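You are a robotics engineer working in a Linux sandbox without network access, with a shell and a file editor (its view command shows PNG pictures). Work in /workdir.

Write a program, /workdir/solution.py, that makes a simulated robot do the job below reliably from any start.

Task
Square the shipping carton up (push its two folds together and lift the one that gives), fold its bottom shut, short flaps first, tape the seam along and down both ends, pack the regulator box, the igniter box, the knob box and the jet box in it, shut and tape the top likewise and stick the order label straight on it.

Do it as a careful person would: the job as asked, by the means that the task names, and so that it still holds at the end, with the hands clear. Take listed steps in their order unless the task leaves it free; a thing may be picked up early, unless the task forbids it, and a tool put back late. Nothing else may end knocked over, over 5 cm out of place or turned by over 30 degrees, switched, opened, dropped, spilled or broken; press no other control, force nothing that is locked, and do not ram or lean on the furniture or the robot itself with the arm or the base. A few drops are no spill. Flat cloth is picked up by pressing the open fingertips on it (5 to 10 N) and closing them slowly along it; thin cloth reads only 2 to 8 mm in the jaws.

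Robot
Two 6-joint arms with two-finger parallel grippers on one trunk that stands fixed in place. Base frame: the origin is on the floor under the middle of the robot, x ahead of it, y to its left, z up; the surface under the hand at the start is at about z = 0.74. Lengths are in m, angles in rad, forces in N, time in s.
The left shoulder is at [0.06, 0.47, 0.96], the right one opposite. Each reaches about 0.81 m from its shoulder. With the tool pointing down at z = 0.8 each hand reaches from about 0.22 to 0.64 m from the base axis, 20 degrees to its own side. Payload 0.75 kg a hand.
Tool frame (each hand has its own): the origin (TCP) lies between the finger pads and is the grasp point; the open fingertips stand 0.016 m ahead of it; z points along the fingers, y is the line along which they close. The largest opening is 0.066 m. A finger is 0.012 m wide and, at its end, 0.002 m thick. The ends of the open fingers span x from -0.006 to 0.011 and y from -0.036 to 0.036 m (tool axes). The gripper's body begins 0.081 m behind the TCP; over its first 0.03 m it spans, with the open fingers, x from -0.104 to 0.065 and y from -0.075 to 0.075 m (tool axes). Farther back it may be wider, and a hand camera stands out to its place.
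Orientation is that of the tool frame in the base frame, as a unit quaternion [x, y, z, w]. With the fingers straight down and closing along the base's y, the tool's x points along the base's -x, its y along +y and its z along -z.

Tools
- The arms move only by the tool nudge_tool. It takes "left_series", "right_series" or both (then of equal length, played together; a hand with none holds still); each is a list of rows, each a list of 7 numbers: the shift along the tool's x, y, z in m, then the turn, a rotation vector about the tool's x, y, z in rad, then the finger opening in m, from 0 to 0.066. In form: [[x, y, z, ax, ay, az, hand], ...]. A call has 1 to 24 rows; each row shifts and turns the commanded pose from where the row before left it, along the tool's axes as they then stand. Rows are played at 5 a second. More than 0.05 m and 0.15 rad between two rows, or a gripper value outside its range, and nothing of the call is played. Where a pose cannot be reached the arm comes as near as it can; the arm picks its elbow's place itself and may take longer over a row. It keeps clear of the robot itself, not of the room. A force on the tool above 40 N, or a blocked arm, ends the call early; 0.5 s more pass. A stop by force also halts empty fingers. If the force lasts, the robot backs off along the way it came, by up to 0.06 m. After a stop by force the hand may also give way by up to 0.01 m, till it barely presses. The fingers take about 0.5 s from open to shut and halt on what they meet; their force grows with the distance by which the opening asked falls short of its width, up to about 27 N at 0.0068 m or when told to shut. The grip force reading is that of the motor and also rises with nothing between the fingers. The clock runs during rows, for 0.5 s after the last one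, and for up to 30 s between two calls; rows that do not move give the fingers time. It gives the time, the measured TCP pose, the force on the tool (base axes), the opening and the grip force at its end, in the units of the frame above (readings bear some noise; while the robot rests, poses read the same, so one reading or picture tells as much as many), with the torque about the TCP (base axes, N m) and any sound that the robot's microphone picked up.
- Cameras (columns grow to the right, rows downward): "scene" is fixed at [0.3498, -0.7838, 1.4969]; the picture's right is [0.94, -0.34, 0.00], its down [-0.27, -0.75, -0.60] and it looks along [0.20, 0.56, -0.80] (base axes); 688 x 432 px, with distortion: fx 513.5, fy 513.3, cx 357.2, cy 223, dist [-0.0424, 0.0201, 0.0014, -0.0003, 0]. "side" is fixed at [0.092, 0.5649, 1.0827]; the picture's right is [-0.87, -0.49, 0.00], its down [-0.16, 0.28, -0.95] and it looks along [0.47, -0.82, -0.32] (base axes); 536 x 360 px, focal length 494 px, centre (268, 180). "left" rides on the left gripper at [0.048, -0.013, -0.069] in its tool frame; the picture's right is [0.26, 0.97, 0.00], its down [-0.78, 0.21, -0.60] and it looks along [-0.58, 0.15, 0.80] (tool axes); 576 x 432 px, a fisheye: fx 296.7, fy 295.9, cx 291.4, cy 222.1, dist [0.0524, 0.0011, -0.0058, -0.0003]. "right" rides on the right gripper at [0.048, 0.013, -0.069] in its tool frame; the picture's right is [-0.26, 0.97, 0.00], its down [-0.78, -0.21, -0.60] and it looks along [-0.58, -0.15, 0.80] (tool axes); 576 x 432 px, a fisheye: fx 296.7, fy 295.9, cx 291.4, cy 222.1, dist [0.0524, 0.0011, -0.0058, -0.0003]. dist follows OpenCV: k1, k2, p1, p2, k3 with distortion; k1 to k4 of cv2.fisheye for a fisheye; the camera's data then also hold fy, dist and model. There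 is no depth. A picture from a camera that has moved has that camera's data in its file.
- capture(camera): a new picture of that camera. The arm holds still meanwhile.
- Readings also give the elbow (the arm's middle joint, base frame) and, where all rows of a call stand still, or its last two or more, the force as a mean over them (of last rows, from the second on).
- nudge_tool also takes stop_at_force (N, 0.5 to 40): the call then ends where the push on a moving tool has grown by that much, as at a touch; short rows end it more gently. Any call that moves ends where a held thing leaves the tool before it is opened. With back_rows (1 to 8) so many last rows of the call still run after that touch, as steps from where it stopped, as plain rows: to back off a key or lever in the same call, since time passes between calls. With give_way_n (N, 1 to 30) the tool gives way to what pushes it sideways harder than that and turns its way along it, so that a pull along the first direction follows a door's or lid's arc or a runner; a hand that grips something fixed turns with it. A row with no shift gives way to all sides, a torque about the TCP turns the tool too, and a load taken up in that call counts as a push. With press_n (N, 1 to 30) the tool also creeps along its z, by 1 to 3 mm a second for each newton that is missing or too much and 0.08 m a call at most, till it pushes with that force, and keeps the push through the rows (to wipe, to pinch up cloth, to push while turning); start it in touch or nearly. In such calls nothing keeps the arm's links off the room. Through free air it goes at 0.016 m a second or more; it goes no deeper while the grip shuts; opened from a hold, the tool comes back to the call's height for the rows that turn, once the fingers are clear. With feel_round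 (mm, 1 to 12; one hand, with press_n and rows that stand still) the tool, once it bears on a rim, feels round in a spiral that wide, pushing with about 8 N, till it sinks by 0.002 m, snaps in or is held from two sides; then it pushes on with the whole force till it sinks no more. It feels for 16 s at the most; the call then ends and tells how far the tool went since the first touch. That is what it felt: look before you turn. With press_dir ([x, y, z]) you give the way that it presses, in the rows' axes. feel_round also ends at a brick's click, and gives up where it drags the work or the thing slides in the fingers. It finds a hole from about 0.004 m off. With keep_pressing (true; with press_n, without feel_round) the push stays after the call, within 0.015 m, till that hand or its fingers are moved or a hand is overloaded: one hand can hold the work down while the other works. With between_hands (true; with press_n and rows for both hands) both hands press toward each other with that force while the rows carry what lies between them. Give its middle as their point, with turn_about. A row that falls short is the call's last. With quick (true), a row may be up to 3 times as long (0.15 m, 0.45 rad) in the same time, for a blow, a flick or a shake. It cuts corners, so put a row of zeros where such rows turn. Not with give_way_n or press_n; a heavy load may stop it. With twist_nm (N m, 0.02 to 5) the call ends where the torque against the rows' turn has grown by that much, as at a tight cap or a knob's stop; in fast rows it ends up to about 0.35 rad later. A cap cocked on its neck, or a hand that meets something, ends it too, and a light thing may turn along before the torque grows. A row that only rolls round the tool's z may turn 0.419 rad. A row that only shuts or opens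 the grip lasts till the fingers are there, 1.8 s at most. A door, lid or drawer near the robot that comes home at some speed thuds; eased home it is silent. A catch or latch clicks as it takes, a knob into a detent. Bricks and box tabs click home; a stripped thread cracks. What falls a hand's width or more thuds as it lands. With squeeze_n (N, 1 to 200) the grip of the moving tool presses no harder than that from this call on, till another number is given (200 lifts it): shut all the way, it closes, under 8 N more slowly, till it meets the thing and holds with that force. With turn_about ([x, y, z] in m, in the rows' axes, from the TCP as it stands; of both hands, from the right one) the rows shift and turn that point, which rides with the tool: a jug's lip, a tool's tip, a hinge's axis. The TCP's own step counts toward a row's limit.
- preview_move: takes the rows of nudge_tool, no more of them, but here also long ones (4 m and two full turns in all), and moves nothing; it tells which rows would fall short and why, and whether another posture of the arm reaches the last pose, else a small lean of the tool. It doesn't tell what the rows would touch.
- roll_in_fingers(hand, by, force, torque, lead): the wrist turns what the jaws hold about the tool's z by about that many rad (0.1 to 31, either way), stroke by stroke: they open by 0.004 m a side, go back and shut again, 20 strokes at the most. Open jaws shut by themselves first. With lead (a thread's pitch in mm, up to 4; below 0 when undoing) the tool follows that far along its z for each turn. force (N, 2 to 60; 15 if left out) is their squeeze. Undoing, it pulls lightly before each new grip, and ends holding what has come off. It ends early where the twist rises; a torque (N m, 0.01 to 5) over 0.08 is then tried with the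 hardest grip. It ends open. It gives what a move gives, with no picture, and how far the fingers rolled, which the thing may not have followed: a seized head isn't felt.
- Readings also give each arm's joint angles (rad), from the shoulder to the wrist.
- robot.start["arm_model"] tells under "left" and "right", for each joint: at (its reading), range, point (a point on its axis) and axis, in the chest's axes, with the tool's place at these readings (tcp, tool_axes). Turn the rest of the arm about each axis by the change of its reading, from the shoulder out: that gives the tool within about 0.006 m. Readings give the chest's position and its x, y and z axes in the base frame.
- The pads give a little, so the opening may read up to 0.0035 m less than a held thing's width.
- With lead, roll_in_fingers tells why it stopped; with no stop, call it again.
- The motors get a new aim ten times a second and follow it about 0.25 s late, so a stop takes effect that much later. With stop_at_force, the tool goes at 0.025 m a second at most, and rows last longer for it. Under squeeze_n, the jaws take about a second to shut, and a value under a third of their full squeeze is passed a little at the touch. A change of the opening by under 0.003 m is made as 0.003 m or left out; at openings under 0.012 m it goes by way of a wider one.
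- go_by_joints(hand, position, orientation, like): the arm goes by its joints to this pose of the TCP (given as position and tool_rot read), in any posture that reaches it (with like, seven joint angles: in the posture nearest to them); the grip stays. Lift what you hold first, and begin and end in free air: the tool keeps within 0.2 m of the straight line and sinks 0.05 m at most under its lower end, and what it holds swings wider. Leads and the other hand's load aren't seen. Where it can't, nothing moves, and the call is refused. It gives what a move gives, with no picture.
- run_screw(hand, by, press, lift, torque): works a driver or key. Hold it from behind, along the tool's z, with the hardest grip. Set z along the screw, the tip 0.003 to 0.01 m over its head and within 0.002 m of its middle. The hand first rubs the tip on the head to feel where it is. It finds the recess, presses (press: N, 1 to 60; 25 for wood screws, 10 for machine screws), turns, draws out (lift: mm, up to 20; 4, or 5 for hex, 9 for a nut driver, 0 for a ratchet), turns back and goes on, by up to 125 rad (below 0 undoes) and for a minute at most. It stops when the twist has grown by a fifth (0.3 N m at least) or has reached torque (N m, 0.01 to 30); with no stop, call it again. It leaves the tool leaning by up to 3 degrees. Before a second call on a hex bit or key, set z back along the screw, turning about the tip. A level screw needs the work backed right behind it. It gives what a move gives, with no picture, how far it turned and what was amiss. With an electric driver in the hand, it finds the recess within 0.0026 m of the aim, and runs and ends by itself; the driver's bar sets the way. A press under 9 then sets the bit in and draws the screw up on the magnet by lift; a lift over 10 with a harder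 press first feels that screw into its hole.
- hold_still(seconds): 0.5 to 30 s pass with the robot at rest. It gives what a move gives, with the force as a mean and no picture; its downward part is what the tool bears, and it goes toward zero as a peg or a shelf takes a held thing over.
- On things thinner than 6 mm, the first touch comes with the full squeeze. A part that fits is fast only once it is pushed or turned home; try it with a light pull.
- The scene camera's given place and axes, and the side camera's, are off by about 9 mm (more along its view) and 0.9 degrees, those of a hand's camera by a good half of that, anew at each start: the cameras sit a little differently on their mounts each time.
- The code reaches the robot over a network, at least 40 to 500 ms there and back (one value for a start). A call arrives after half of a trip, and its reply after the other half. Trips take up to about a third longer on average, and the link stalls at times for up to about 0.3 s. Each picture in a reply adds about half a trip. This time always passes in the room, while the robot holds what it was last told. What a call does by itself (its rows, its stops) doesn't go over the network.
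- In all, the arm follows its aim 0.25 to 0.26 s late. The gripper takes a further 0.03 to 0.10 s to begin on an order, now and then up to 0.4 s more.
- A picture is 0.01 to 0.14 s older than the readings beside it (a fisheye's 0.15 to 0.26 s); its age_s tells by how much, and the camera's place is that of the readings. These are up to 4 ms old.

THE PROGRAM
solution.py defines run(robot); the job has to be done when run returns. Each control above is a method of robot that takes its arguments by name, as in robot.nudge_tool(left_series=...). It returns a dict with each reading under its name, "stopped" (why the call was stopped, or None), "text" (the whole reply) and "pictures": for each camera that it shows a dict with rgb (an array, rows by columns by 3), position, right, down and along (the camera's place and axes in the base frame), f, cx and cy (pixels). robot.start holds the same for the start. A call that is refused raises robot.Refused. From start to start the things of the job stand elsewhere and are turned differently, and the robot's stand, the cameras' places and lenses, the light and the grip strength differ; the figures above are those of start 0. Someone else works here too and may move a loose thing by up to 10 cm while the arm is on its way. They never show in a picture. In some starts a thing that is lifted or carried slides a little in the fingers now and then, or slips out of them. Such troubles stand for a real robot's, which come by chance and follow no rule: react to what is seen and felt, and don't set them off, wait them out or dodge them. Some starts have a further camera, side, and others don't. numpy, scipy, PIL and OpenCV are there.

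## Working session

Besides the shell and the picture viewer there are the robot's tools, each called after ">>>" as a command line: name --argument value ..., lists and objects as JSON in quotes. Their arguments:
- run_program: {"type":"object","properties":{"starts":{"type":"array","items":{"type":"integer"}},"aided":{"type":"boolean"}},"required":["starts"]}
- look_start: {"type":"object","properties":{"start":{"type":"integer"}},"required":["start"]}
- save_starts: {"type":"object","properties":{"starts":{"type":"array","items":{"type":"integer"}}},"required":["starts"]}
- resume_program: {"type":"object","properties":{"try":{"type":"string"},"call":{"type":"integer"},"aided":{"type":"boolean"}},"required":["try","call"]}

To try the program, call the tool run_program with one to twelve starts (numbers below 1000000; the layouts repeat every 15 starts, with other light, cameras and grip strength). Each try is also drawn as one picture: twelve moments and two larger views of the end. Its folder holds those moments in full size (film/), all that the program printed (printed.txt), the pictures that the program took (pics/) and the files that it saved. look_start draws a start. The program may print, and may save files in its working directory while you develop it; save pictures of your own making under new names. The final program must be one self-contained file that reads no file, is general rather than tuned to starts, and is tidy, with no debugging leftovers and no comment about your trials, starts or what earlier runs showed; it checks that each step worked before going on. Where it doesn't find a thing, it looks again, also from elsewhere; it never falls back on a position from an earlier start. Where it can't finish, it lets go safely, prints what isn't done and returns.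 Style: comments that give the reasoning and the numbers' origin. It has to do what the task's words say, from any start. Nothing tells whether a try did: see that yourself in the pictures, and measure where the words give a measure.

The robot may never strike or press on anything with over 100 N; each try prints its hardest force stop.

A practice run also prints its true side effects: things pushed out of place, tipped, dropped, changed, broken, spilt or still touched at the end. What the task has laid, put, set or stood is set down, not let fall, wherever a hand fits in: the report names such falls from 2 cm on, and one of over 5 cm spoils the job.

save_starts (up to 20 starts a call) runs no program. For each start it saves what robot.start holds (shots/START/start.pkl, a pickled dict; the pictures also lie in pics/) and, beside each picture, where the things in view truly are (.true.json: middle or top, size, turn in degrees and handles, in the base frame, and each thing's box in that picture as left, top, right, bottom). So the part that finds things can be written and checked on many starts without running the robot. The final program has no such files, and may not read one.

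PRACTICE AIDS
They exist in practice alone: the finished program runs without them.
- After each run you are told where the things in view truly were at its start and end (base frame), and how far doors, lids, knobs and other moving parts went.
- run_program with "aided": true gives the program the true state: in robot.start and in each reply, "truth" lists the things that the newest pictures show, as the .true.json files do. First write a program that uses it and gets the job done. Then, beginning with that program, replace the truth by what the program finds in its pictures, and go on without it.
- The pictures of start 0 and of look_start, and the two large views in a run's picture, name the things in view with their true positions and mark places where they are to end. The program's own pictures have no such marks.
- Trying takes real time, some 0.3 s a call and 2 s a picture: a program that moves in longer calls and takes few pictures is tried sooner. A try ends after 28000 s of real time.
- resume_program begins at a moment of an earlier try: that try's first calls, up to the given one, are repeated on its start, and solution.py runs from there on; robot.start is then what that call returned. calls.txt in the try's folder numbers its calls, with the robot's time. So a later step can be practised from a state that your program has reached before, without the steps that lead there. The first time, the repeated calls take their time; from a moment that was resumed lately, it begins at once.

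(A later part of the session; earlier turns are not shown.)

```bash
cd /workdir; dev/sum 100; cat src/i_boxes.py src/c_models.py
```

```text
== runs/100_start1
[6 from 5@202] stroke rip | rip rip rip, rip rip, rip rip, rip | rip |
[6 from 5@202] taped [1 1 1] True
[16 from 15@482] stroke rip | rip rip, rip rip, rip rip, rip, rip rip | rip |
[16 from 15@482] taped [1 1 1] True
[17 from 16@574] askew 0.01566703739069908
== runs/100_start10
[1 from 0@47] MISHAP the knob box was not gripped
[1 from 0@47] AGAIN make room
[6 from 5@236] stroke rip | rip rip, rip rip, rip rip, rip, rip rip | rip |
[6 from 5@236] taped [1 1 1] True
[16 from 15@558] stroke rip | rip rip, rip, rip rip, rip rip, rip rip | rip |
[16 from 15@558] taped [1 1 1] True
[17 from 16@651] askew 0.19672585089483619
== runs/100_start11
[6 from 5@221] stroke rip | rip rip, rip, rip rip, rip rip, rip, rip, rip | rip |
[6 from 5@221] taped [1 1 1] True
[16 from 15@492] stroke rip | rip, rip, rip rip, rip rip, rip, rip | rip, rip |
[16 from 15@492] taped [1 1 1] True
[17 from 16@577] askew 0.19612477940754047
== runs/100_start12
[6 from 5@196] stroke rip | rip rip, rip, rip rip, rip rip, rip, rip | rip |
[6 from 5@196] taped [1 1 1] True
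[16 from 15@462] stroke rip, rip | rip, rip, rip rip, rip rip, rip, rip | rip |
[16 from 15@462] taped [1 1 1] True
[17 from 16@551] askew 1.395890477969175
== runs/100_start13
[6 from 5@189] stroke rip | rip rip, rip, rip rip, rip rip, rip, rip, rip | rip rip |
[6 from 5@189] taped [1 1 1] True
[16 from 15@464] stroke rip, rip | rip, rip, rip rip, rip rip, rip, rip | snap, rip, snap |
[16 from 15@464] taped [0.94 0.6 1] False
[16 from 15@464] AGAIN shut and tape the top
[16 from 15@464] stroke rip | rip rip, rip, rip rip, rip rip, rip | rip rip |
[16 from 15@464] taped [1 1 1] True
[17 from 16@635] askew 0.0778368782090979
== runs/100_start2
[2 from 1@101] MISHAP stopped in row 7 (right hand): the arm was blocked (hand on something outside); the commanded pose is now the measured one
[2 from 1@101] AGAIN square the carton
[6 from 5@237] stroke rip, rip | rip, rip, rip rip, rip rip, rip, rip | rip |
[6 from 5@237] taped [1 1 1] True
[12 from 11@417] MISHAP stopped in row 4 (left hand): the force on the tool passed its limit at 41 N (the readings are from after the stop); the co
[12 from 11@417] AGAIN pack the knob box
[12 from 11@417] MISHAP stopped in row 5 (left hand): the force on the tool passed its limit at 41 N (the readings are from after the stop); the co
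[12 from 11@417] AGAIN pack the knob box
[12 from 11@417] MISHAP stopped in row 4 (left hand): the force on the tool passed its limit at 41 N (the readings are from after the stop); the co
[12 from 11@417] AGAIN pack the knob box
[12 from 11@417] MISHAP stopped in row 5 (left hand): the force on the tool passed its limit at 40 N (the readings are from after the stop); the co
[12 from 11@417] AGAIN pack the knob box
[12 from 11@417] MISHAP stopped in row 5 (left hand): the force on the tool passed its limit at 44 N (the readings are from after the stop); the co
[12 from 11@417] AGAIN pack the knob box
[12 from 11@417] TROUBLE it did not work in 5 attempts
== runs/100_start3
[1 from 0@47] MISHAP the fingers do not get round the regulator box
[1 from 0@47] AGAIN make room
[6 from 5@235] stroke rip | rip rip, rip, rip rip, rip rip, rip, rip, rip | rip |
[6 from 5@235] taped [1 1 1] True
[16 from 15@507] stroke rip | rip rip, rip, rip rip, rip rip, rip, rip rip | rip |
[16 from 15@507] taped [1 1 1] True
[17 from 16@593] askew 0.22812222994957665
== runs/100_start5
[1 from 0@47] AGAIN make room
[1 from 0@47] MISHAP the fingers do not get round the regulator box
[1 from 0@47] AGAIN make room
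[6 from 5@290] stroke rip | rip rip rip, rip rip, rip, rip | rip |
[6 from 5@290] taped [1 1 1] True
[16 from 15@558] stroke rip | rip, rip rip, rip rip, rip, rip | rip |
[16 from 15@558] taped [1 1 1] True
[17 from 16@643] askew 1.2120417407092816
== runs/100_start6
[6 from 5@181] stroke rip, rip | rip, rip, rip rip, rip rip, rip | rip |
[6 from 5@181] taped [1 1 1] True
[11 from 10@339] MISHAP stopped in row 8 (left hand): the held thing left the tool; the commanded pose is now the measured one
[11 from 10@339] AGAIN pack the igniter box
[11 from 10@339] MISHAP the left hand cannot reach
[11 from 10@339] AGAIN pack the igniter box
[11 from 10@339] MISHAP the left hand cannot reach
[11 from 10@339] AGAIN pack the igniter box
[11 from 10@339] MISHAP the left hand cannot reach
[11 from 10@339] AGAIN pack the igniter box
[11 from 10@339] MISHAP the left hand cannot reach
[11 from 10@339] AGAIN pack the igniter box
[11 from 10@339] TROUBLE it did not work in 5 attempts
== runs/100_start9
[6 from 5@199] stroke rip | rip rip, rip, rip rip, rip rip, rip, rip rip | rip |
[6 from 5@199] taped [1 1 1] True
[16 from 15@465] stroke rip | rip, rip, rip rip, rip rip, rip, rip rip | rip rip |
[16 from 15@465] taped [1 1 1] True
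[17 from 16@559] askew 0.02208432926258297
# ---------------------------------------------------------------- the boxes

# Two stacks on the seam's line, clear of the left short flap's swing (which comes within 0.04 of the middle).
# For each box: its place along the seam, the box below, and whether it lies across the seam.
PACKING = {"regulator box": (-0.065, None, 0), "igniter box": (-0.066, "regulator box", 0),
           "knob box": (0.014, None, 0), "jet box": (0.008, "knob box", 1)}


def box_grip(box, course, tilt, slide=0.0):
    """A grip on a box's upper 20 mm, as a tool pose in the box's own axes. The hand leans by 'tilt' toward its bulky side."""
    a = heading(course)
    point = Z * max(box.size[2] - 0.02, 0.01) + a * slide
    return tipped(point, frame(-Z * cos(tilt) - a * sin(tilt), left_of(a), a))


def breadth(box, closing):
    """How far apart the fingers, 12 mm wide, meet a box when they shut along a direction in its axes."""
    side = np.abs(closing[:2]).argmax()
    return (box.size[side] + 0.012 * abs(closing[1 - side])) / abs(closing[side])


def box_grips(box, skews=(0,)):
    """All grips that the jaws are wide enough for, the plainest first."""
    grips = [(abs(tilt) / 60 + abs(slide) * 20 + abs(skew) / 10, box_grip(box, 90 * quarter + skew, tilt, slide))
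             for quarter, skew, tilt, slide in product(range(4), skews, (0, 15, -15, 30, -30, 45, -45, -53), (0, 0.022, -0.022))
             if abs(slide) < box.size[quarter % 2] / 2 - 0.015]
    return [grip for _, grip in sorted(grips, key=lambda g: g[0]) if breadth(box, grip[1][:, 1]) < 0.061]


def holding(grip, pose, z=TABLE):
    """The hand's pose while it holds a box at a pose."""
    return level(pose, z) + turn(Z, pose[2]) @ grip[0], turn(Z, pose[2]) @ grip[1]


def way_to(grip, pose):
    """The hand's way down to a box on the table. It runs along the fingers, and so also under the label."""
    end = holding(grip, pose)
    return [offset(end, Z * 0.015, 0.085), offset(end, Z * 0.015), end]


def usable(arm, way, faces, least=0.008):
    """Whether the open hand can follow a way, with its wrist bent forward, and keeps clear of some faces."""
    return arm.reaches(way) and min(clearance(hand_balls(pose, OPEN), faces) for pose in through(way, 0.025)) > least


def surroundings(rig, *skip):
    """Faces of all but the table top and the things to skip."""
    return rig.faces(*skip)[1:]


def packing_ways(rig, box, carton):
    """Grips for packing a box, each with the hand's way down into the carton, the roomiest first.
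    The jaws shut across the seam, for the hand is narrow enough only that way."""
    along, below, across = PACKING[box.name]
    z = TABLE + 2 * CARD + ({**rig.things, **rig.packed}[below].size[2] if below else 0)
    found = []
    for half_turn, lean in product((0, 180), range(5, 41, 5)):
        grip = box_grip(box, 90 * across, lean * cos(half_turn))
        end = holding(grip, [*carton.at(along)[:2], carton.pose[2] + half_turn - 90 * across], z)
        way = [offset(end, level(-0.35 * along * carton.t, 0.955 - z)), offset(end, Z * 0.03), end]
        if rig.left.reaches(way):
            room = min(clearance(hand_balls(pose, OPEN)[:len(BODY)], carton.faces()) for pose in through(way))
            found.append((room, grip, way))
    found.sort(key=lambda entry: -entry[0])
    return [(grip, way) for room, grip, way in found if room > min(0.01, found[0][0] - 0.001)]


def take_box(rig, arm, box, grip):
    rig.approach(arm, [(0, way_to(grip, box.pose), None)], OPEN)
    confirm(rig, arm, box)
    # The widest box leaves 5 mm on each side. A finger that lands on its top would tip it over as the jaws shut.
    for aside in (0, 0.004, -0.004):
        way = [offset(pose, pose[1][:, 1] * aside) for pose in way_to(grip, box.pose)]
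        rig.go({arm: offset(way[1], back=0.018)}, exact=True)
        rig.follow({arm: through([arm.aim] + way[1:], 0.006)})
        if arm.pose[0][2] < way[2][0][2] + 0.008:
            break
        rig.shift({arm: Z * 0.02})
    else:
        raise Trouble(f"the fingers do not get round the {box.name}")
    closing, ends = grip[1][:, 1], (box.size[0] - box.size[1]) / 2
    rig.grasp(arm, box, box.size[np.abs(closing).argmax()] - 0.006, breadth(box, closing) + 0.004,
              [[*(grip[1].T @ ([x, 0, box.size[2] / 2] - grip[0])), 0.033] for x in (-ends, ends)])
    rig.follow({arm: through(way[::-1], 0.012)})


def put_box(rig, arm, way):
    """Set the held box down at the end of a way and withdraw along it."""
    rig.approach(arm, [(0, way, None)], 0)
    rig.go({arm: way[0]}, exact=True)
    rig.go({arm: way[1]}, 0.012, exact=True)
    rig.go({arm: offset(way[2], -Z * 0.002)}, 0.004, [arm])
    rig.state(arm.held.name)  #D
    rig.release(arm, arm.gap + 0.016)
    rig.follow({arm: through(way[::-1], 0.012)})


def bring_box(rig, arm, box, grip, way):
    """Take a box to the end of a way. If that fails with the box in hand, it is put back where it lay."""
    rig.rest(rig.other(arm))
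    take_box(rig, arm, box, grip)
    try:
        put_box(rig, arm, way)
    finally:
        if arm.held:
            put_box(rig, arm, way_to(grip, box.pose))


def packable(rig, box, pose, ways, faces, least=0.005):
    """Of the packing ways, one whose grip the left hand can take on a box at a pose: that pose
    (a box looks alike from several sides), the grip and the way. None if there is none."""
    for (grip, way), spin in product(ways, range(0, 360, box.symmetry)):
        if usable(rig.left, way_to(grip, pose + [0, 0, spin]), faces, least):
            return pose + [0, 0, spin], grip, way
    return None


def new_place(rig, arm, box, near, good):
    """A move (arm, box, grip, pose) to the free spot nearest to 'near' that is good(pose), or None."""
    faces = surroundings(rig, box)
    # The balls are larger than the fingers, so a box that is hemmed in may still be taken where they just touch.
    # At the end of its reach the hand has to lean straight away from its shoulder, however the box is turned.
    for least, skews in product((0.005, 0.001, -0.003), ((0,), (15, -15, 30, -30))):
        grips = [grip for grip in box_grips(box, skews) if usable(arm, way_to(grip, box.pose), faces, least)]
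        if grips:
            break
    spots = np.array(list(product(np.arange(rig.front + 0.03, 0.63, 0.015), np.arange(-0.03, rig.edge - 0.02, 0.015), range(0, 180, 30))))
    for pose in sorted(spots, key=lambda p: np.linalg.norm(p[:2] - near[:2])) if grips else ():
        foot = box.rim(pose)[0, :, ::3].reshape(-1, 3)
        if (foot[:, 0].min() > rig.front + 0.005 and foot[:, 1].max() < rig.edge - 0.005
                and clearance(np.pad(foot + Z * 0.01, ((0, 0), (0, 1))), faces) > 0.016 and good(pose)):
            for grip, spin in product(grips, range(0, 360, box.symmetry)):
                if usable(arm, way_to(grip, pose + [0, 0, spin]), faces):
                    return arm, box, grip, pose + [0, 0, spin]
    return None


def move_box(rig, arm, box, grip, pose):
    log("park", box.name, arm.side, box.pose, "->", pose)  #D
    bring_box(rig, arm, box, grip, way_to(grip, pose))
    box.pose = pose
    confirm(rig, arm, box)


def loose_boxes(rig):
    return [rig.things[name] for name in PACKING if name in rig.things]


def review_boxes(rig):
    """Bring the boxes on the table up to date. One that has slipped may lie on another side, if that fits much better."""
    middle = np.mean([box.centre for box in loose_boxes(rig)], axis=0)
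    shots = [rig.view(rig.left, middle + [-0.06, 0.05, 0.33], middle)]
    for box in loose_boxes(rig):
        was = box.pose.copy()
        if locate(shots, box) and np.linalg.norm((box.pose - was)[:2]) < 0.006 and refine(shots, box)[0] > 0.7:
            continue
        guesses, views = [Box(box.name, up) for up in range(3)], list(shots)
        for eye in ([-0.16, -0.02, 0.26], [-0.02, 0.16, 0.26], [0, 0, 0.4]):
            views.append(rig.view(rig.left, box.centre + eye, box.centre))
            merits = [merit(find(views, guess, BOX_ZONE)) * (1.2 if guess.size == box.size else 1) for guess in guesses]
            log("   sides", box.name, np.round(merits))  #D
            if max(merits):
                rig.things[box.name] = guesses[np.argmax(merits)]
                break
        else:
            raise Trouble(f"the {box.name} is not to be seen")


def arrangement(rig, boxes, carton, keep_out):
    """Moves after which the boxes lie clear of some balls and can be packed in their order.
    Where the table is crowded, the nearest spots may lead to a dead end; then others are drawn by lot."""
    ways = {box: packing_ways(rig, box, carton) for box in boxes}
    start, lots = [box.pose for box in boxes], np.random.default_rng(0)

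    def ready(box, pose, margin):
        if clearance(keep_out, box.faces(pose)) < margin:
            return False
        faces = np.concatenate([surroundings(rig, rig.things["carton"], *boxes[:boxes.index(box) + 1]), carton.solid()])
        return all(packable(rig, box, pose + [0, 0, miss * margin], ways[box], faces, 0.005 + margin) for miss in (0, -600, 600))

    def moves(waiting, near):
        for box in waiting:
            yield new_place(rig, rig.left, box, near(box), lambda pose: ready(box, pose, 0.005))
        for box in waiting:   # What the left hand cannot get at, the right one passes over.
            faces = surroundings(rig, box)
            if not any(usable(rig.left, way_to(grip, box.pose), faces, 0.005) for grip in box_grips(box)):
                yield new_place(rig, rig.right, box, box.pose, lambda pose: usable(rig.left, way_to(box_grip(box, 0, 15), pose), faces, 0.015))
        for box in boxes:   # A box that is well placed may still be in another's way.
            if box not in waiting:
                yield new_place(rig, rig.left, box, near(box), lambda pose: np.linalg.norm((pose - box.pose)[:2]) > 0.06 and ready(box, pose, 0.005))

    for attempt in range(12):
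        plan = []
        for _ in range(8):
            waiting = [box for box in (lots.permutation(boxes) if attempt else boxes) if not ready(box, box.pose, 0)]
            move = waiting and next(filter(None, moves(waiting, lambda box: box.pose[:2] + lots.normal(0, 0.1 * (attempt > 0), 2))), None)
            if not move:
                break
            plan.append(move)
            move[1].pose = move[3]
        for box, pose in zip(boxes, start):
            box.pose = pose
        log("arrangement", attempt, len(plan), len(waiting))  #D
        if not waiting:
            return plan
    raise Trouble("the boxes cannot be laid ready")


def clearing_moves(rig):
    """Moves for the boxes that lie where the carton or the hands will go."""
    place = squaring_place(rig)
    lean = squaring_lean(rig, place)
    rims = [flat_carton(pose).rim()[..., ::2, :] for pose in np.linspace(rig.things["carton"].pose, place, 4)]
    keep_out = np.vstack([[[*level(centre, TABLE + 0.02), 0.165] for centre in (PIVOT, packing_spot(rig))],
                          np.pad(np.reshape(rims, (-1, 3)), ((0, 0), (0, 1)), constant_values=0.015),
                          hand_balls(stop_pose(place, lean, 30, OPEN), OPEN) + [0, 0, 0, 0.012],
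                          hand_balls(stop_pose(place, lean, 52, 0), 0) + [0, 0, 0, 0.012]])
    carton = Carton(True, packing_spot(rig), COURSE, 90, (-22, 0, -22, 0))
    return arrangement(rig, loose_boxes(rig), carton, keep_out)


def make_room(rig):
    for move in clearing_moves(rig):
        move_box(rig, *move)


def has_room(rig):
    review_boxes(rig)
    return not clearing_moves(rig)


def pack(rig, name):
    box, carton = rig.things[name], rig.things["carton"]
    for move in arrangement(rig, loose_boxes(rig), carton, np.zeros((1, 4))):
        move_box(rig, *move)
    ways, faces = packing_ways(rig, box, carton), surroundings(rig, box)
    how = next(filter(None, (packable(rig, box, box.pose, ways, faces, least) for least in (0.015, 0.008, 0.002))), None)
    if not how:
        raise Trouble(f"the {name} cannot be packed from where it lies")
    box.pose, grip, way = how
    bring_box(rig, rig.left, box, grip, way)


def packed(rig, name):
    """Whether the box's colour shows inside the carton. Its label may take up half of its top."""
    box, (carton, _) = rig.things[name], examine(rig, rig.things["carton"])
    shot = rig.view(rig.left, carton.at(0.04, 0.01, 0.2), carton.centre)
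    inside = grid(np.arange(-0.11, 0.11, 0.002), np.arange(-0.075, 0.075, 0.002), 0) @ carton.axes.T + carton.centre
    area = (sample(shot.colour(box.colour), shot.pixels(inside)) > 0.5).sum() * 0.002**2
    log("packed", name, round(area / (box.size[0] * box.size[1]), 2))  #D
    if area > 0.2 * box.size[0] * box.size[1]:
        rig.packed[name] = rig.things.pop(name)
    else:
        review_boxes(rig)
    return name in rig.packed


# ------------------------------------------------------- the things' shapes
# Half sizes of the carton: 0.24 x 0.17 inside, of 3.5 mm card. The long flaps hinge
# one thickness further out than the short ones, so that they close over them.

HALF_LONG, HALF_SHORT, CARD, FLAP = 0.12, 0.085, 0.0035, 0.085
HINGE_LONG, HINGE_SHORT = 0.0505, 0.047   # from the middle of the walls


def sleeve(angle, lower, upper):
    """Faces of the carton's tube, whose short walls stand at 'angle' to the long ones.

    x runs along the long walls and z along the tube; the origin is its middle. 'lower' and 'upper'
    give how far the flaps at each end are folded inward, for the walls at -y, +x, +y and -x."""
    w = heading(angle) * HALF_SHORT
    corners = [X * HALF_LONG * i + w * j for i, j in ((-1, -1), (1, -1), (1, 1), (-1, 1))]
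    faces = []
    for k in range(4):
        a, b = corners[k], corners[(k + 1) % 4]
        along, hinge = unit(b - a), (HINGE_LONG, HINGE_SHORT)[k % 2]
        out = -left_of(along)
        for skin in (0, CARD):
            faces.append([p + out * skin + Z * hinge * s for p, s in ((a, -1), (b, -1), (b, 1), (a, 1))])
            for s, fold in ((-1, lower[k]), (1, upper[k])):
                root = out * skin * cos(fold) + Z * s * (hinge + skin * sin(fold))
                tip = root + (Z * s * cos(fold) - out * sin(fold)) * FLAP
                c, d = a + along * 0.002, b - along * 0.002
                faces.append([c + root, d + root, d + tip, c + tip])
    return np.array(faces)


def lying(angle):
    """The tube on a long wall; the origin lies under the middle of that wall."""
    faces = sleeve(angle, [0] * 4, [0] * 4) + heading(angle) * HALF_SHORT + Y * CARD
    return faces[..., [0, 2, 1]]


def lying_tube(place, angle):
    return Thing("carton", "card", lying, [*place[:3], angle], detail=20)


def flat_carton(pose=(0, 0, -90)):
    """The carton as it comes: the folded tube gapes by 2 degrees. Its heading points to the right."""
    faces = lying(2)
    return Thing("carton", "card", lambda: faces, pose, detail=24)


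class Carton(Thing):
    """The squared carton: upright on its shut bottom, or bottom up on the edges of its top flaps.
    After place and heading, its pose holds the walls' angle and the folds of the four upper flaps.

    t runs along the seam toward the robot's left, v across it, away from the robot."""

    def __init__(self, upright, place, course, angle=90, flaps=(0, 0, 0, 0)):
        self.upright = upright
        super().__init__("carton", "card", self.sides, [*place[:2], course, angle, *flaps],
                         TABLE + HINGE_LONG + (0.002 if upright else FLAP), detail=20)

    def sides(self, angle, *upper):
        return sleeve(angle, [90 * self.upright] * 4, upper)

    def solid(self):
        """Splayed flaps are measured to 12 degrees only, and a touch from above tips the empty carton over."""
        folds = self.pose[[4, 6]]
        return np.concatenate([self.faces(), self.altered([4, 6], np.where(folds < -8, np.minimum(folds - 6, -32), folds)).faces()])

    @property
    def t(self):
        return heading(self.pose[2])

    @property
    def v(self):
        return -left_of(self.t)

    def at(self, along=0.0, across=0.0, up=0.0):
        """A point measured from the middle of the shut upper face."""
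        return (self.centre + self.t * along - heading(self.pose[2] + self.pose[3]) * across
                + Z * (HINGE_LONG + 0.0025 + up))


BOXES = {"regulator box": ("blue", (0.090, 0.055, 0.038)), "igniter box": ("red", (0.085, 0.045, 0.030)),
         "knob box": ("green", (0.052, 0.052, 0.038)), "jet box": ("yellow", (0.050, 0.040, 0.026))}


class Box(Thing):
    """One of the boxes to pack. Its heading is that of its longer side; 'up' tells which of its measures is upright."""

    def __init__(self, name, up=2):
        colour, measures = BOXES[name]
        self.size = (*np.delete(measures, up), measures[up])
        self.symmetry = 90 if self.size[0] == self.size[1] else 180
        super().__init__(name, colour, self.sides, [0, 0, 0], swing=self.symmetry / 2)

    def sides(self):
        return cuboid(np.multiply(self.size, (-0.5, -0.5, 0)), np.multiply(self.size, (0.5, 0.5, 1)))


LABEL_HALF, LABEL_Z = np.array([0.057, 0.038]), 0.815


def label_shape():
    return np.array([[[i * LABEL_HALF[0], j * LABEL_HALF[1], 0] for i, j in ((-1, -1), (1, -1), (1, 1), (-1, 1))]])


# The label lies on a black feeder and sticks out of its front by 24 mm.
FEEDER = cuboid((-0.033, -0.06, TABLE - LABEL_Z), (0.085, 0.06, 0))

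# The tape gun lying on its side; x runs from the handle to the head. Only the red parts,
# the handle and the face of the roll's hub, are fitted.
GUN_HALF, HUB = 0.029, np.array([0.035, 0.011, 0.025])
ROLLER = np.array([0.1415, -0.0505, 0])   # the pressing roller, 12 mm in radius
GUN_RED = np.concatenate([cuboid((-0.152, -0.026, -0.015), (-0.028, -0.006, 0.014)),
                          [[HUB] + [HUB + heading(a + 22.5 * k) * 0.038 for k in range(3)] for a in range(0, 360, 45)]])
GUN_BULK = np.concatenate([cuboid((-0.019, -0.043, -GUN_HALF), (0.089, 0.065, GUN_HALF)),
                           cuboid((0.08, -0.063, -GUN_HALF), (0.154, -0.01, GUN_HALF))])

def board(x, y, course):
    """The instruction board, an A3 sheet that leans back by 30 degrees, from the middle of its foot."""
    foot, half, up = np.array([x, y, TABLE]), heading(course + 90) * 0.21, (heading(course) * sin(30) + Z * cos(30)) * 0.297
    return np.array([foot - half, foot + half, foot + half + up, foot - half + up])


# The table top, and the board as near as the flat carton leaves room for; survey() finds its true place.
ROOM = np.array([[[0.2, -1, TABLE], [1, -1, TABLE], [1, 1, TABLE], [0.2, 1, TABLE]], board(0.64, -0.25, 0)])
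```

```bash
cd /workdir; RUN=100_start2 dev/lg "." 200 | awk '/^STEP 11/,/^STEP 13/' | head -120 | cut -c1-190
```

```text
STEP 11 pack the igniter box
arrangement 0 0 0
travel right [-0.1 -0.5 1.7 0 1.3 0] [0 0 0] 0.063
876 r [0.364 -0.498 1.192] miss [2 -2 -5] [1 0 0] F [1 0 -4] g 65.8
travel left [0.5 0.3 2 0.6 0.8 1.6] [-0.3 0 0] 0.003
881 l [0.39 0.222 0.855] miss [-1 0 -2] [0 0 0] F [7 -3 -2] g 66.0
shot 57 left [0.45 0.28 2 0.6 0.75 1.56]
 locate igniter box [0.9 44] [0.391 0.18 89.637] moved [0.354 0.388 -0.141]
 ~ 884 igniter box [13 50 0] 1
884 l [0.392 0.195 0.798] miss [1 0 2] [0 0 0] F [-5 3 2] g 66.0
886 l [0.392 0.186 0.764] miss [1 -1 0] [0 0 0] F [-3 3 3] g 66.0
 ~ 888 igniter box [-6 2 0] -7
jaws [('l', 41.6)]
 ~ 891 igniter box [-5 39 91] 1
891 l [0.389 0.225 0.855] miss [-3 2 -1] [0 0 0] F [6 -3 -4] g 41.6
travel left [1 0.8 0.7 -0.1 1.3 -2.8] [-0.3 -0.2 0] 0.008
 ~ 896 igniter box [145 -125 209] -160
 ~ 901 igniter box [-154 -170 -86] -150
901 l [0.415 -0.057 0.977] miss [3 0 -2] [1 0 0] F [-8 13 -4] g 41.6
 ~ 902 igniter box [-4 -1 1] 0
902 l [0.41 -0.058 0.979] miss [-1 -1 0] [0 0 0] F [10 -14 3] g 41.6
 ~ 905 igniter box [19 -15 -136] 0
905 l [0.429 -0.073 0.842] miss [-1 -1 3] [0 0 0] F [-7 11 0] g 41.6
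906 l [0.431 -0.074 0.843] miss [2 -2 4] [-1 0 0] F [0 -1 2] g 41.6
 ~ 909 igniter box [0 3 -34] -1
909 l [0.431 -0.072 0.809] miss [1 0 2] [0 0 0] F [0 -1 3] g 41.6
 >> igniter box [0.441, 0.035, 0.792] -39.0 90 bbf=90 btf=-25 fbf=90 ftf=-25 lbf=90 rbf=90 rw=88 ([0.404, -0.036, 0.8], -137.0, 1)
 ~ 910 igniter box [-19 29 -12] -5
jaws [('l', 57.4)]
914 l [0.411 -0.056 0.979] miss [-2 1 0] [0 0 0] F [-1 2 -5] g 57.4
travel left [0.7 0 1.7 0.4 1.1 -0.5] [0 0 0] 0.045
920 l [0.319 0.144 1.025] miss [1 -1 -2] [0 0 0] F [6 -6 1] g 65.6
shot 58 left [0.74 0 1.75 0.36 1.12 -0.46]
travel right [0.6 -0.1 1.9 0.4 1.2 -0.6] [0 0 0] 0.065
925 r [0.321 -0.217 1.023] miss [1 -1 -3] [-1 0 0] F [1 0 3] g 65.8
shot 59 right [0.58 -0.12 1.89 0.38 1.16 -0.54]
 locate carton [0.76 231] [0.384 -0.034 140.559 92.675 -23.781 1.461 -23.099 1.352] moved [-0.158 0.289 0.037]
 scores [157]
 flaps [93 -24 2 -23 1]
 >> truth [0.441, 0.035, 0.792] -39.0 90 bbf=90 btf=-25 ftf=-25 lbf=90 lw=88 rw=88
travel left [1 0.6 0.8 0.1 1.6 -0.1] [0 0 0] 0.037
929 l [0.348 0.027 0.993] miss [0 1 0] [0 0 0] F [-7 11 -3] g 65.6
shot 60 left [0.96 0.64 0.84 0.08 1.65 -0.12]
packed igniter box 0.53
SAVED 11 100_start2 call 417
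STEP 12 pack the knob box
arrangement 0 0 0
travel right [-0.1 -0.5 1.7 0 1.3 0] [0 0 0] 0.063
934 r [0.365 -0.498 1.198] miss [3 -2 2] [1 0 0] F [1 0 -4] g 65.8
travel left [0.4 0.7 1.1 0.3 1.2 -1.3] [0 -0.1 0] 0.02
 ~ 937 short heat tent [86 0 0] -1
937 l [0.553 0.22 0.871] miss [-2 -3 0] [-1 0 0] F [3 -2 3] g 65.6
shot 61 left [0.37 0.72 1.13 0.28 1.21 -1.33]
 locate knob box [0.67 31] [0.556 0.187 271.257] moved [0.504 -9.274 1.403]
 ~ 940 short heat tent [-86 0 0] 1
940 l [0.557 0.196 0.804] miss [1 0 -2] [0 0 0] F [-9 4 1] g 65.6
941 l [0.554 0.196 0.805] miss [-2 0 -1] [0 0 0] F [11 -4 -3] g 65.6
943 l [0.556 0.189 0.775] miss [0 -3 1] [0 0 0] F [3 -1 2] g 65.6
jaws [('l', 50.2)]
 ~ 948 knob box [0 28 91] 0; short heat tent [86 0 0] -1
948 l [0.556 0.216 0.865] miss [1 3 -6] [1 1 0] F [-1 1 -5] g 50.2
travel left [1 0.7 0.8 -0.1 1.4 0.3] [0 -0.2 0] 0.009
 ~ 951 knob box [-189 -246 119] 49
951 l [0.371 -0.026 0.988] miss [-3 0 0] [0 -1 0] F [-7 12 -5] g 50.2
 ~ 952 knob box [4 0 0] 1
952 l [0.374 -0.025 0.987] miss [1 1 -2] [0 0 0] F [-8 12 -5] g 50.2
 ~ 956 igniter box [3 -5 0] 0; knob box [4 -13 -120] -2
956 l [0.379 -0.039 0.863] miss [10 -16 53] [-4 -4 -1] F [2 -2 28] g 50.4
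957 l [0.38 -0.04 0.861] miss [11 -17 51] [-5 -4 -1] F [0 -1 1] g 50.8 stopped in row 4 (left hand): the force on the tool passed its limit at 41 N (the readings
stopped in row 4 (left hand): the force on the tool passed its limit at 41 N (the readings are from after the stop); the commanded pose is now the measured one [array([1.04, 0.74, 1.15, -0.1
travel left [0.4 0.7 1.1 0.3 1.2 -1.3] [0 -0.3 0] 0.004
 ~ 962 igniter box [-2 5 0] 0; knob box [178 259 10] -49; short heat tent [-86 0 0] 1
962 l [0.554 0.213 0.869] miss [-1 0 -2] [-1 1 0] F [-11 3 -1] g 50.8
962 l [0.554 0.212 0.87] miss [-1 -1 -1] [0 0 0] F [2 -1 -3] g 50.8
 ~ 965 knob box [2 -23 -80] 1
965 l [0.556 0.19 0.79] miss [0 -1 1] [0 0 0] F [-8 4 1] g 50.8
 ~ 967 knob box [3 -1 -10] 0
967 l [0.558 0.189 0.78] miss [2 -2 8] [0 0 0] F [1 2 9] g 50.8
 >> knob box [0.441, 0.035, 0.792] -39.0 90 fbf=90 ftf=-25 lbf=90 ([0.562, 0.201, 0.768], -179.0, 20)
 ~ 968 knob box [0 3 -9] 1
jaws [('l', 65.8)]
 ~ 971 short heat tent [86 0 0] -1
971 l [0.556 0.214 0.871] miss [1 1 0] [0 0 0] F [-1 0 -4] g 65.8
MISHAP stopped in row 4 (left hand): the force on the tool passed its limit at 41 N (the readings are from after the stop); the commanded pose is now the measured one
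jaws [('l', 65.8)]
jaws [('r', 65.8)]
 ~ 975 short heat tent [-86 0 0] 1
975 l [0.557 0.214 0.882] miss [0 0 0] [0 0 0] F [-1 0 -4] g 65.8
977 l [0.556 0.227 0.942] miss [0 0 1] [0 0 0] F [-1 0 -4] g 65.8
979 l [0.527 0.241 1.029] miss [1 1 -1] [0 0 0] F [0 0 -5] g 65.8
980 r [0.366 -0.5 1.21] miss [3 -1 -4] [0 1 0] F [-3 1 -5] g 65.8
982 r [0.338 -0.5 1.261] miss [0 -1 1] [0 0 0] F [-3 0 -6] g 65.8
983 r [0.338 -0.5 1.261] miss [0 0 0] [0 0 0] F [0 0 0] g 65.8
travel left [-0.1 -0.5 1.7 0 1.3 0] [0 0 0] 0.146
987 l [0.367 0.503 1.196] miss [-1 5 -3] [-1 0 0] F [5 0 6] g 65.8
travel right [-0.1 -0.5 1.7 0 1.3 0] [0 0 0] 0.232
988 r [0.36 -0.497 1.196] miss [-1 -1 -1] [0 0 0] F [4 -1 5] g 65.8
travel left [0.7 0 1.7 0.4 1.1 -0.5] [0 0 0] 0.057
992 l [0.317 0.145 1.024] miss [-1 -1 -2] [1 0 0] F [0 0 2] g 65.8
shot 62 left [0.75 0 1.74 0.34 1.14 -0.44]
travel right [0.6 -0.1 1.9 0.4 1.2 -0.6] [0 0 0] 0.065
996 r [0.321 -0.216 1.022] miss [2 -1 -3] [-1 0 0] F [0 0 2] g 65.8
shot 63 right [0.58 -0.11 1.89 0.38 1.17 -0.55]
 locate carton [0.8 236] [0.383 -0.034 140.763 92.711 -24.493 1.615 -22.927 1.399] moved [-0.151 -0.253 0.11]
 scores [176]
 flaps [93 -25 2 -23 1]
 >> truth [0.441, 0.035, 0.792] -39.0 90 bbf=90 btf=-25 ftf=-25 lbf=90 lw=88 rw=88
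travel left [1 0.6 0.8 0.1 1.6 -0.1] [0 0 0] 0.037
1000 l [0.351 0.026 0.991] miss [3 -1 -1] [0 0 0] F [-8 10 -5] g 65.8
shot 64 left [0.96 0.65 0.81 0.07 1.66 -0.12]
packed knob box 0.0
travel left [0.5 0.6 0.8 0.1 1.8 -0.1] [0 0 0] 0.022
1004 l [0.484 0.222 0.991] miss [-3 -1 -1] [-1 0 0] F [9 -5 2] g 65.8
shot 65 left [0.47 0.63 0.86 0.14 1.82 -0.13]
 locate knob box [0.88 42] [0.559 0.202 271.897] moved [3.101 14.653 0.639]
travel left [0.7 0.5 1.3 -0.3 1.4 0.2] [0 0 0] 0.011
1007 l [0.459 0.181 0.937] miss [2 0 -1] [0 0 0] F [8 -7 0] g 65.8
shot 66 left [0.73 0.52 1.25 -0.29 1.4 0.15]
 sides knob box [34 34 107]
 locate jet box [0.84 41] [0.474 0.194 -64.721] moved [-0.723 1.766 0.624]Exception ignored on flushing sys.stdout:
BrokenPipeError: [Errno 32] Broken pipe
```

```bash
cd /workdir; RUN=100_start6 dev/lg "." 200 | awk '/^STEP 11/,/^STEP 13/' | head -90 | cut -c1-190
```

```text
STEP 11 pack the igniter box
arrangement 0 0 0
travel right [-0.1 -0.5 1.7 0 1.3 0] [0 0 0] 0.061
786 r [0.361 -0.508 1.197] miss [-4 -7 -2] [1 0 0] F [1 1 -2] g 65.9
travel left [1.2 0.2 2.2 -1 0.7 2] [0 -0.3 0.3] 0.004
790 l [0.283 0.179 0.847] miss [0 -1 -1] [0 1 0] F [0 0 3] g 65.5
shot 51 left [1.22 0.2 2.24 -0.99 0.7 1.93]
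 locate igniter box [1 61] [0.342 0.18 0.831] moved [1.123 -0.573 -0.253]
793 l [0.324 0.179 0.793] miss [1 0 0] [0 0 0] F [-2 4 3] g 65.5
796 l [0.333 0.178 0.763] miss [0 -2 0] [0 0 0] F [-2 3 3] g 65.5
jaws [('l', 44.1)]
 ~ 800 igniter box [-14 6 -1] 1
800 l [0.308 0.182 0.814] miss [24 3 -33] [0 0 0] F [1 -1 0] g 0.0 stopped in row 8 (left hand): the held thing left the tool; the commanded pose is now the
stopped in row 8 (left hand): the held thing left the tool; the commanded pose is now the measured one [array([1.14, 0.31, 2.23, -1.12, 0.61, 2.03])]
MISHAP stopped in row 8 (left hand): the held thing left the tool; the commanded pose is now the measured one
jaws [('l', 19.9)]
jaws [('r', 65.9)]
804 l [0.305 0.184 0.82] miss [-1 1 -3] [1 0 0] F [1 0 -4] g 19.9
806 l [0.277 0.182 0.872] miss [-1 -1 0] [0 0 0] F [0 1 -6] g 19.9
808 l [0.275 0.184 1.031] miss [-2 1 1] [0 0 0] F [1 0 -2] g 19.9
809 r [0.361 -0.508 1.206] miss [2 -1 -4] [0 0 0] F [-3 1 -5] g 65.9
811 r [0.333 -0.505 1.256] miss [1 0 -1] [0 0 0] F [-3 1 -5] g 65.9
812 r [0.334 -0.506 1.255] miss [1 0 -1] [0 0 0] F [-2 1 -3] g 65.9
travel left [-0.1 -0.5 1.7 0 1.3 0] [0 0 0] 0.098
816 l [0.366 0.498 1.196] miss [1 2 -4] [-1 0 0] F [1 0 -3] g 19.9
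travel right [-0.1 -0.5 1.7 0 1.3 0] [0 0 0] 0.232
818 r [0.364 -0.499 1.199] miss [0 2 0] [0 0 0] F [3 -2 3] g 65.9
travel left [0.8 0 1.7 0.3 1.1 -0.4] [0 0 0] 0.058
821 l [0.325 0.143 1.023] miss [3 0 -4] [1 0 0] F [1 0 3] g 65.9
shot 52 left [0.76 0.03 1.72 0.29 1.12 -0.42]
travel right [0.5 -0.1 1.9 0.5 1.2 -0.5] [0 0 0] 0.064
826 r [0.327 -0.223 1.021] miss [5 -5 -4] [-1 0 0] F [0 -1 2] g 65.9
shot 53 right [0.52 -0.11 1.89 0.46 1.19 -0.55]
 locate carton [0.75 232] [0.387 -0.037 139.888 92.834 -24.863 1.575 -26.232 1.338] moved [0.053 0.21 -0.042]
 scores [155]
 flaps [93 -25 2 -26 1]
 >> truth [0.444, 0.033, 0.793] -40.0 90 bbf=90 btf=-27 ftf=-26 lbf=90 lw=88 rw=88
travel left [1 0.7 0.8 0 1.6 -0.1] [0 0 0] 0.037
831 l [0.352 0.025 0.995] miss [0 0 2] [0 0 0] F [-6 10 -3] g 65.9
shot 54 left [0.97 0.66 0.8 0.04 1.65 -0.1]
packed igniter box 0.0
travel left [0.6 0.2 1.5 0 1.6 -0.1] [0 0 0] 0.029
835 l [0.365 0.225 0.991] miss [0 -2 -2] [0 0 -1] F [6 -6 0] g 65.9
shot 55 left [0.64 0.24 1.5 0.05 1.56 -0.14]
 locate igniter box [0.98 46] [0.329 0.184 2.438] moved [-13.482 3.659 1.608]
travel left [1.3 0.3 1.7 -0.4 1.5 0.3] [0 0 0] 0.042
838 l [0.223 0.155 0.934] miss [1 1 0] [0 0 0] F [1 0 3] g 65.9
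shot 56 left [1.32 0.26 1.75 -0.43 1.47 0.27]
 sides igniter box [0 0 122]
 locate knob box [0.73 35] [0.507 0.139 29.661] moved [0.467 0.015 -0.203]
 locate jet box [0.96 44] [0.334 0.268 76.576] moved [0.076 -0.129 0.705]
AGAIN pack the igniter box
arrangement 0 0 0
travel right [-0.1 -0.5 1.7 0 1.3 0] [0 0 0] 0.061
845 r [0.359 -0.498 1.202] miss [-5 3 3] [1 0 0] F [2 0 -3] g 65.9
MISHAP the left hand cannot reach
jaws [('l', 65.9)]
jaws [('r', 65.9)]
848 l [0.222 0.157 0.941] miss [0 1 0] [0 0 0] F [0 0 -3] g 65.9
851 l [0.206 0.136 0.995] miss [-1 -1 1] [0 0 0] F [-1 6 -2] g 65.9
852 l [0.205 0.135 1.029] miss [-1 -1 -1] [0 0 0] F [0 0 -4] g 65.9
853 r [0.362 -0.499 1.211] miss [3 -1 -3] [0 1 0] F [-3 0 -5] g 65.9
855 r [0.333 -0.5 1.262] miss [0 -3 0] [0 0 0] F [-2 1 -6] g 65.9
856 r [0.333 -0.5 1.262] miss [0 0 1] [0 0 0] F [-1 0 -4] g 65.9
travel left [-0.1 -0.5 1.7 0 1.3 0] [0 0 0] 0.12
860 l [0.364 0.501 1.196] miss [-1 6 -4] [-2 0 0] F [4 0 5] g 65.9
travel right [-0.1 -0.5 1.7 0 1.3 0] [0 0 0] 0.232
862 r [0.362 -0.498 1.202] miss [-3 2 3] [-1 0 1] F [4 -2 4] g 65.9
travel left [0.8 0 1.7 0.3 1.1 -0.4] [0 0 0] 0.058
866 l [0.324 0.143 1.018] miss [3 0 -8] [1 0 0] F [0 1 1] g 65.9
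shot 57 left [0.76 0.03 1.73 0.29 1.11 -0.42]
travel right [0.5 -0.1 1.9 0.5 1.2 -0.5] [0 0 0] 0.064
870 r [0.325 -0.217 1.021] miss [2 1 -4] [-1 0 0] F [0 0 2] g 65.9
shot 58 right [0.54 -0.1 1.89 0.46 1.18 -0.53]
 locate carton [0.72 232] [0.387 -0.037 139.983 92.822 -25.217 1.326 -25.832 1.517] moved [-0.127 -0.208 0.037]
 scores [143]
 flaps [93 -25 1 -26 2]
 >> truth [0.444, 0.033, 0.793] -40.0 90 bbf=90 btf=-27 ftf=-26 lbf=90 lw=88 rw=88
travel left [1 0.7 0.8 0 1.6 -0.1] [0 0 0] 0.037
875 l [0.353 0.023 0.995] miss [2 -1 3] [0 0 0] F [-6 10 -4] g 65.9
shot 59 left [0.97 0.67 0.78 0.04 1.66 -0.1]
packed igniter box 0.0
travel left [0.6 0.2 1.5 0 1.6 -0.1] [0 0 0] 0.03
879 l [0.359 0.229 0.991] miss [-1 1 -2] [0 0 0] F [6 -6 2] g 65.9
shot 60 left [0.64 0.22 1.53 0.04 1.56 -0.14]
 locate igniter box [1 46] [0.329 0.184 2.449] moved [0.244 0.229 0.245]
 locate knob box [0.75 30] [0.507 0.139 29.424] moved [-0.155 0.157 -0.268]
 locate jet box [0.92 45] [0.333 0.268 76.199] moved [-0.219 -0.02 -0.398]
AGAIN pack the igniter box
arrangement 0 0 0
```

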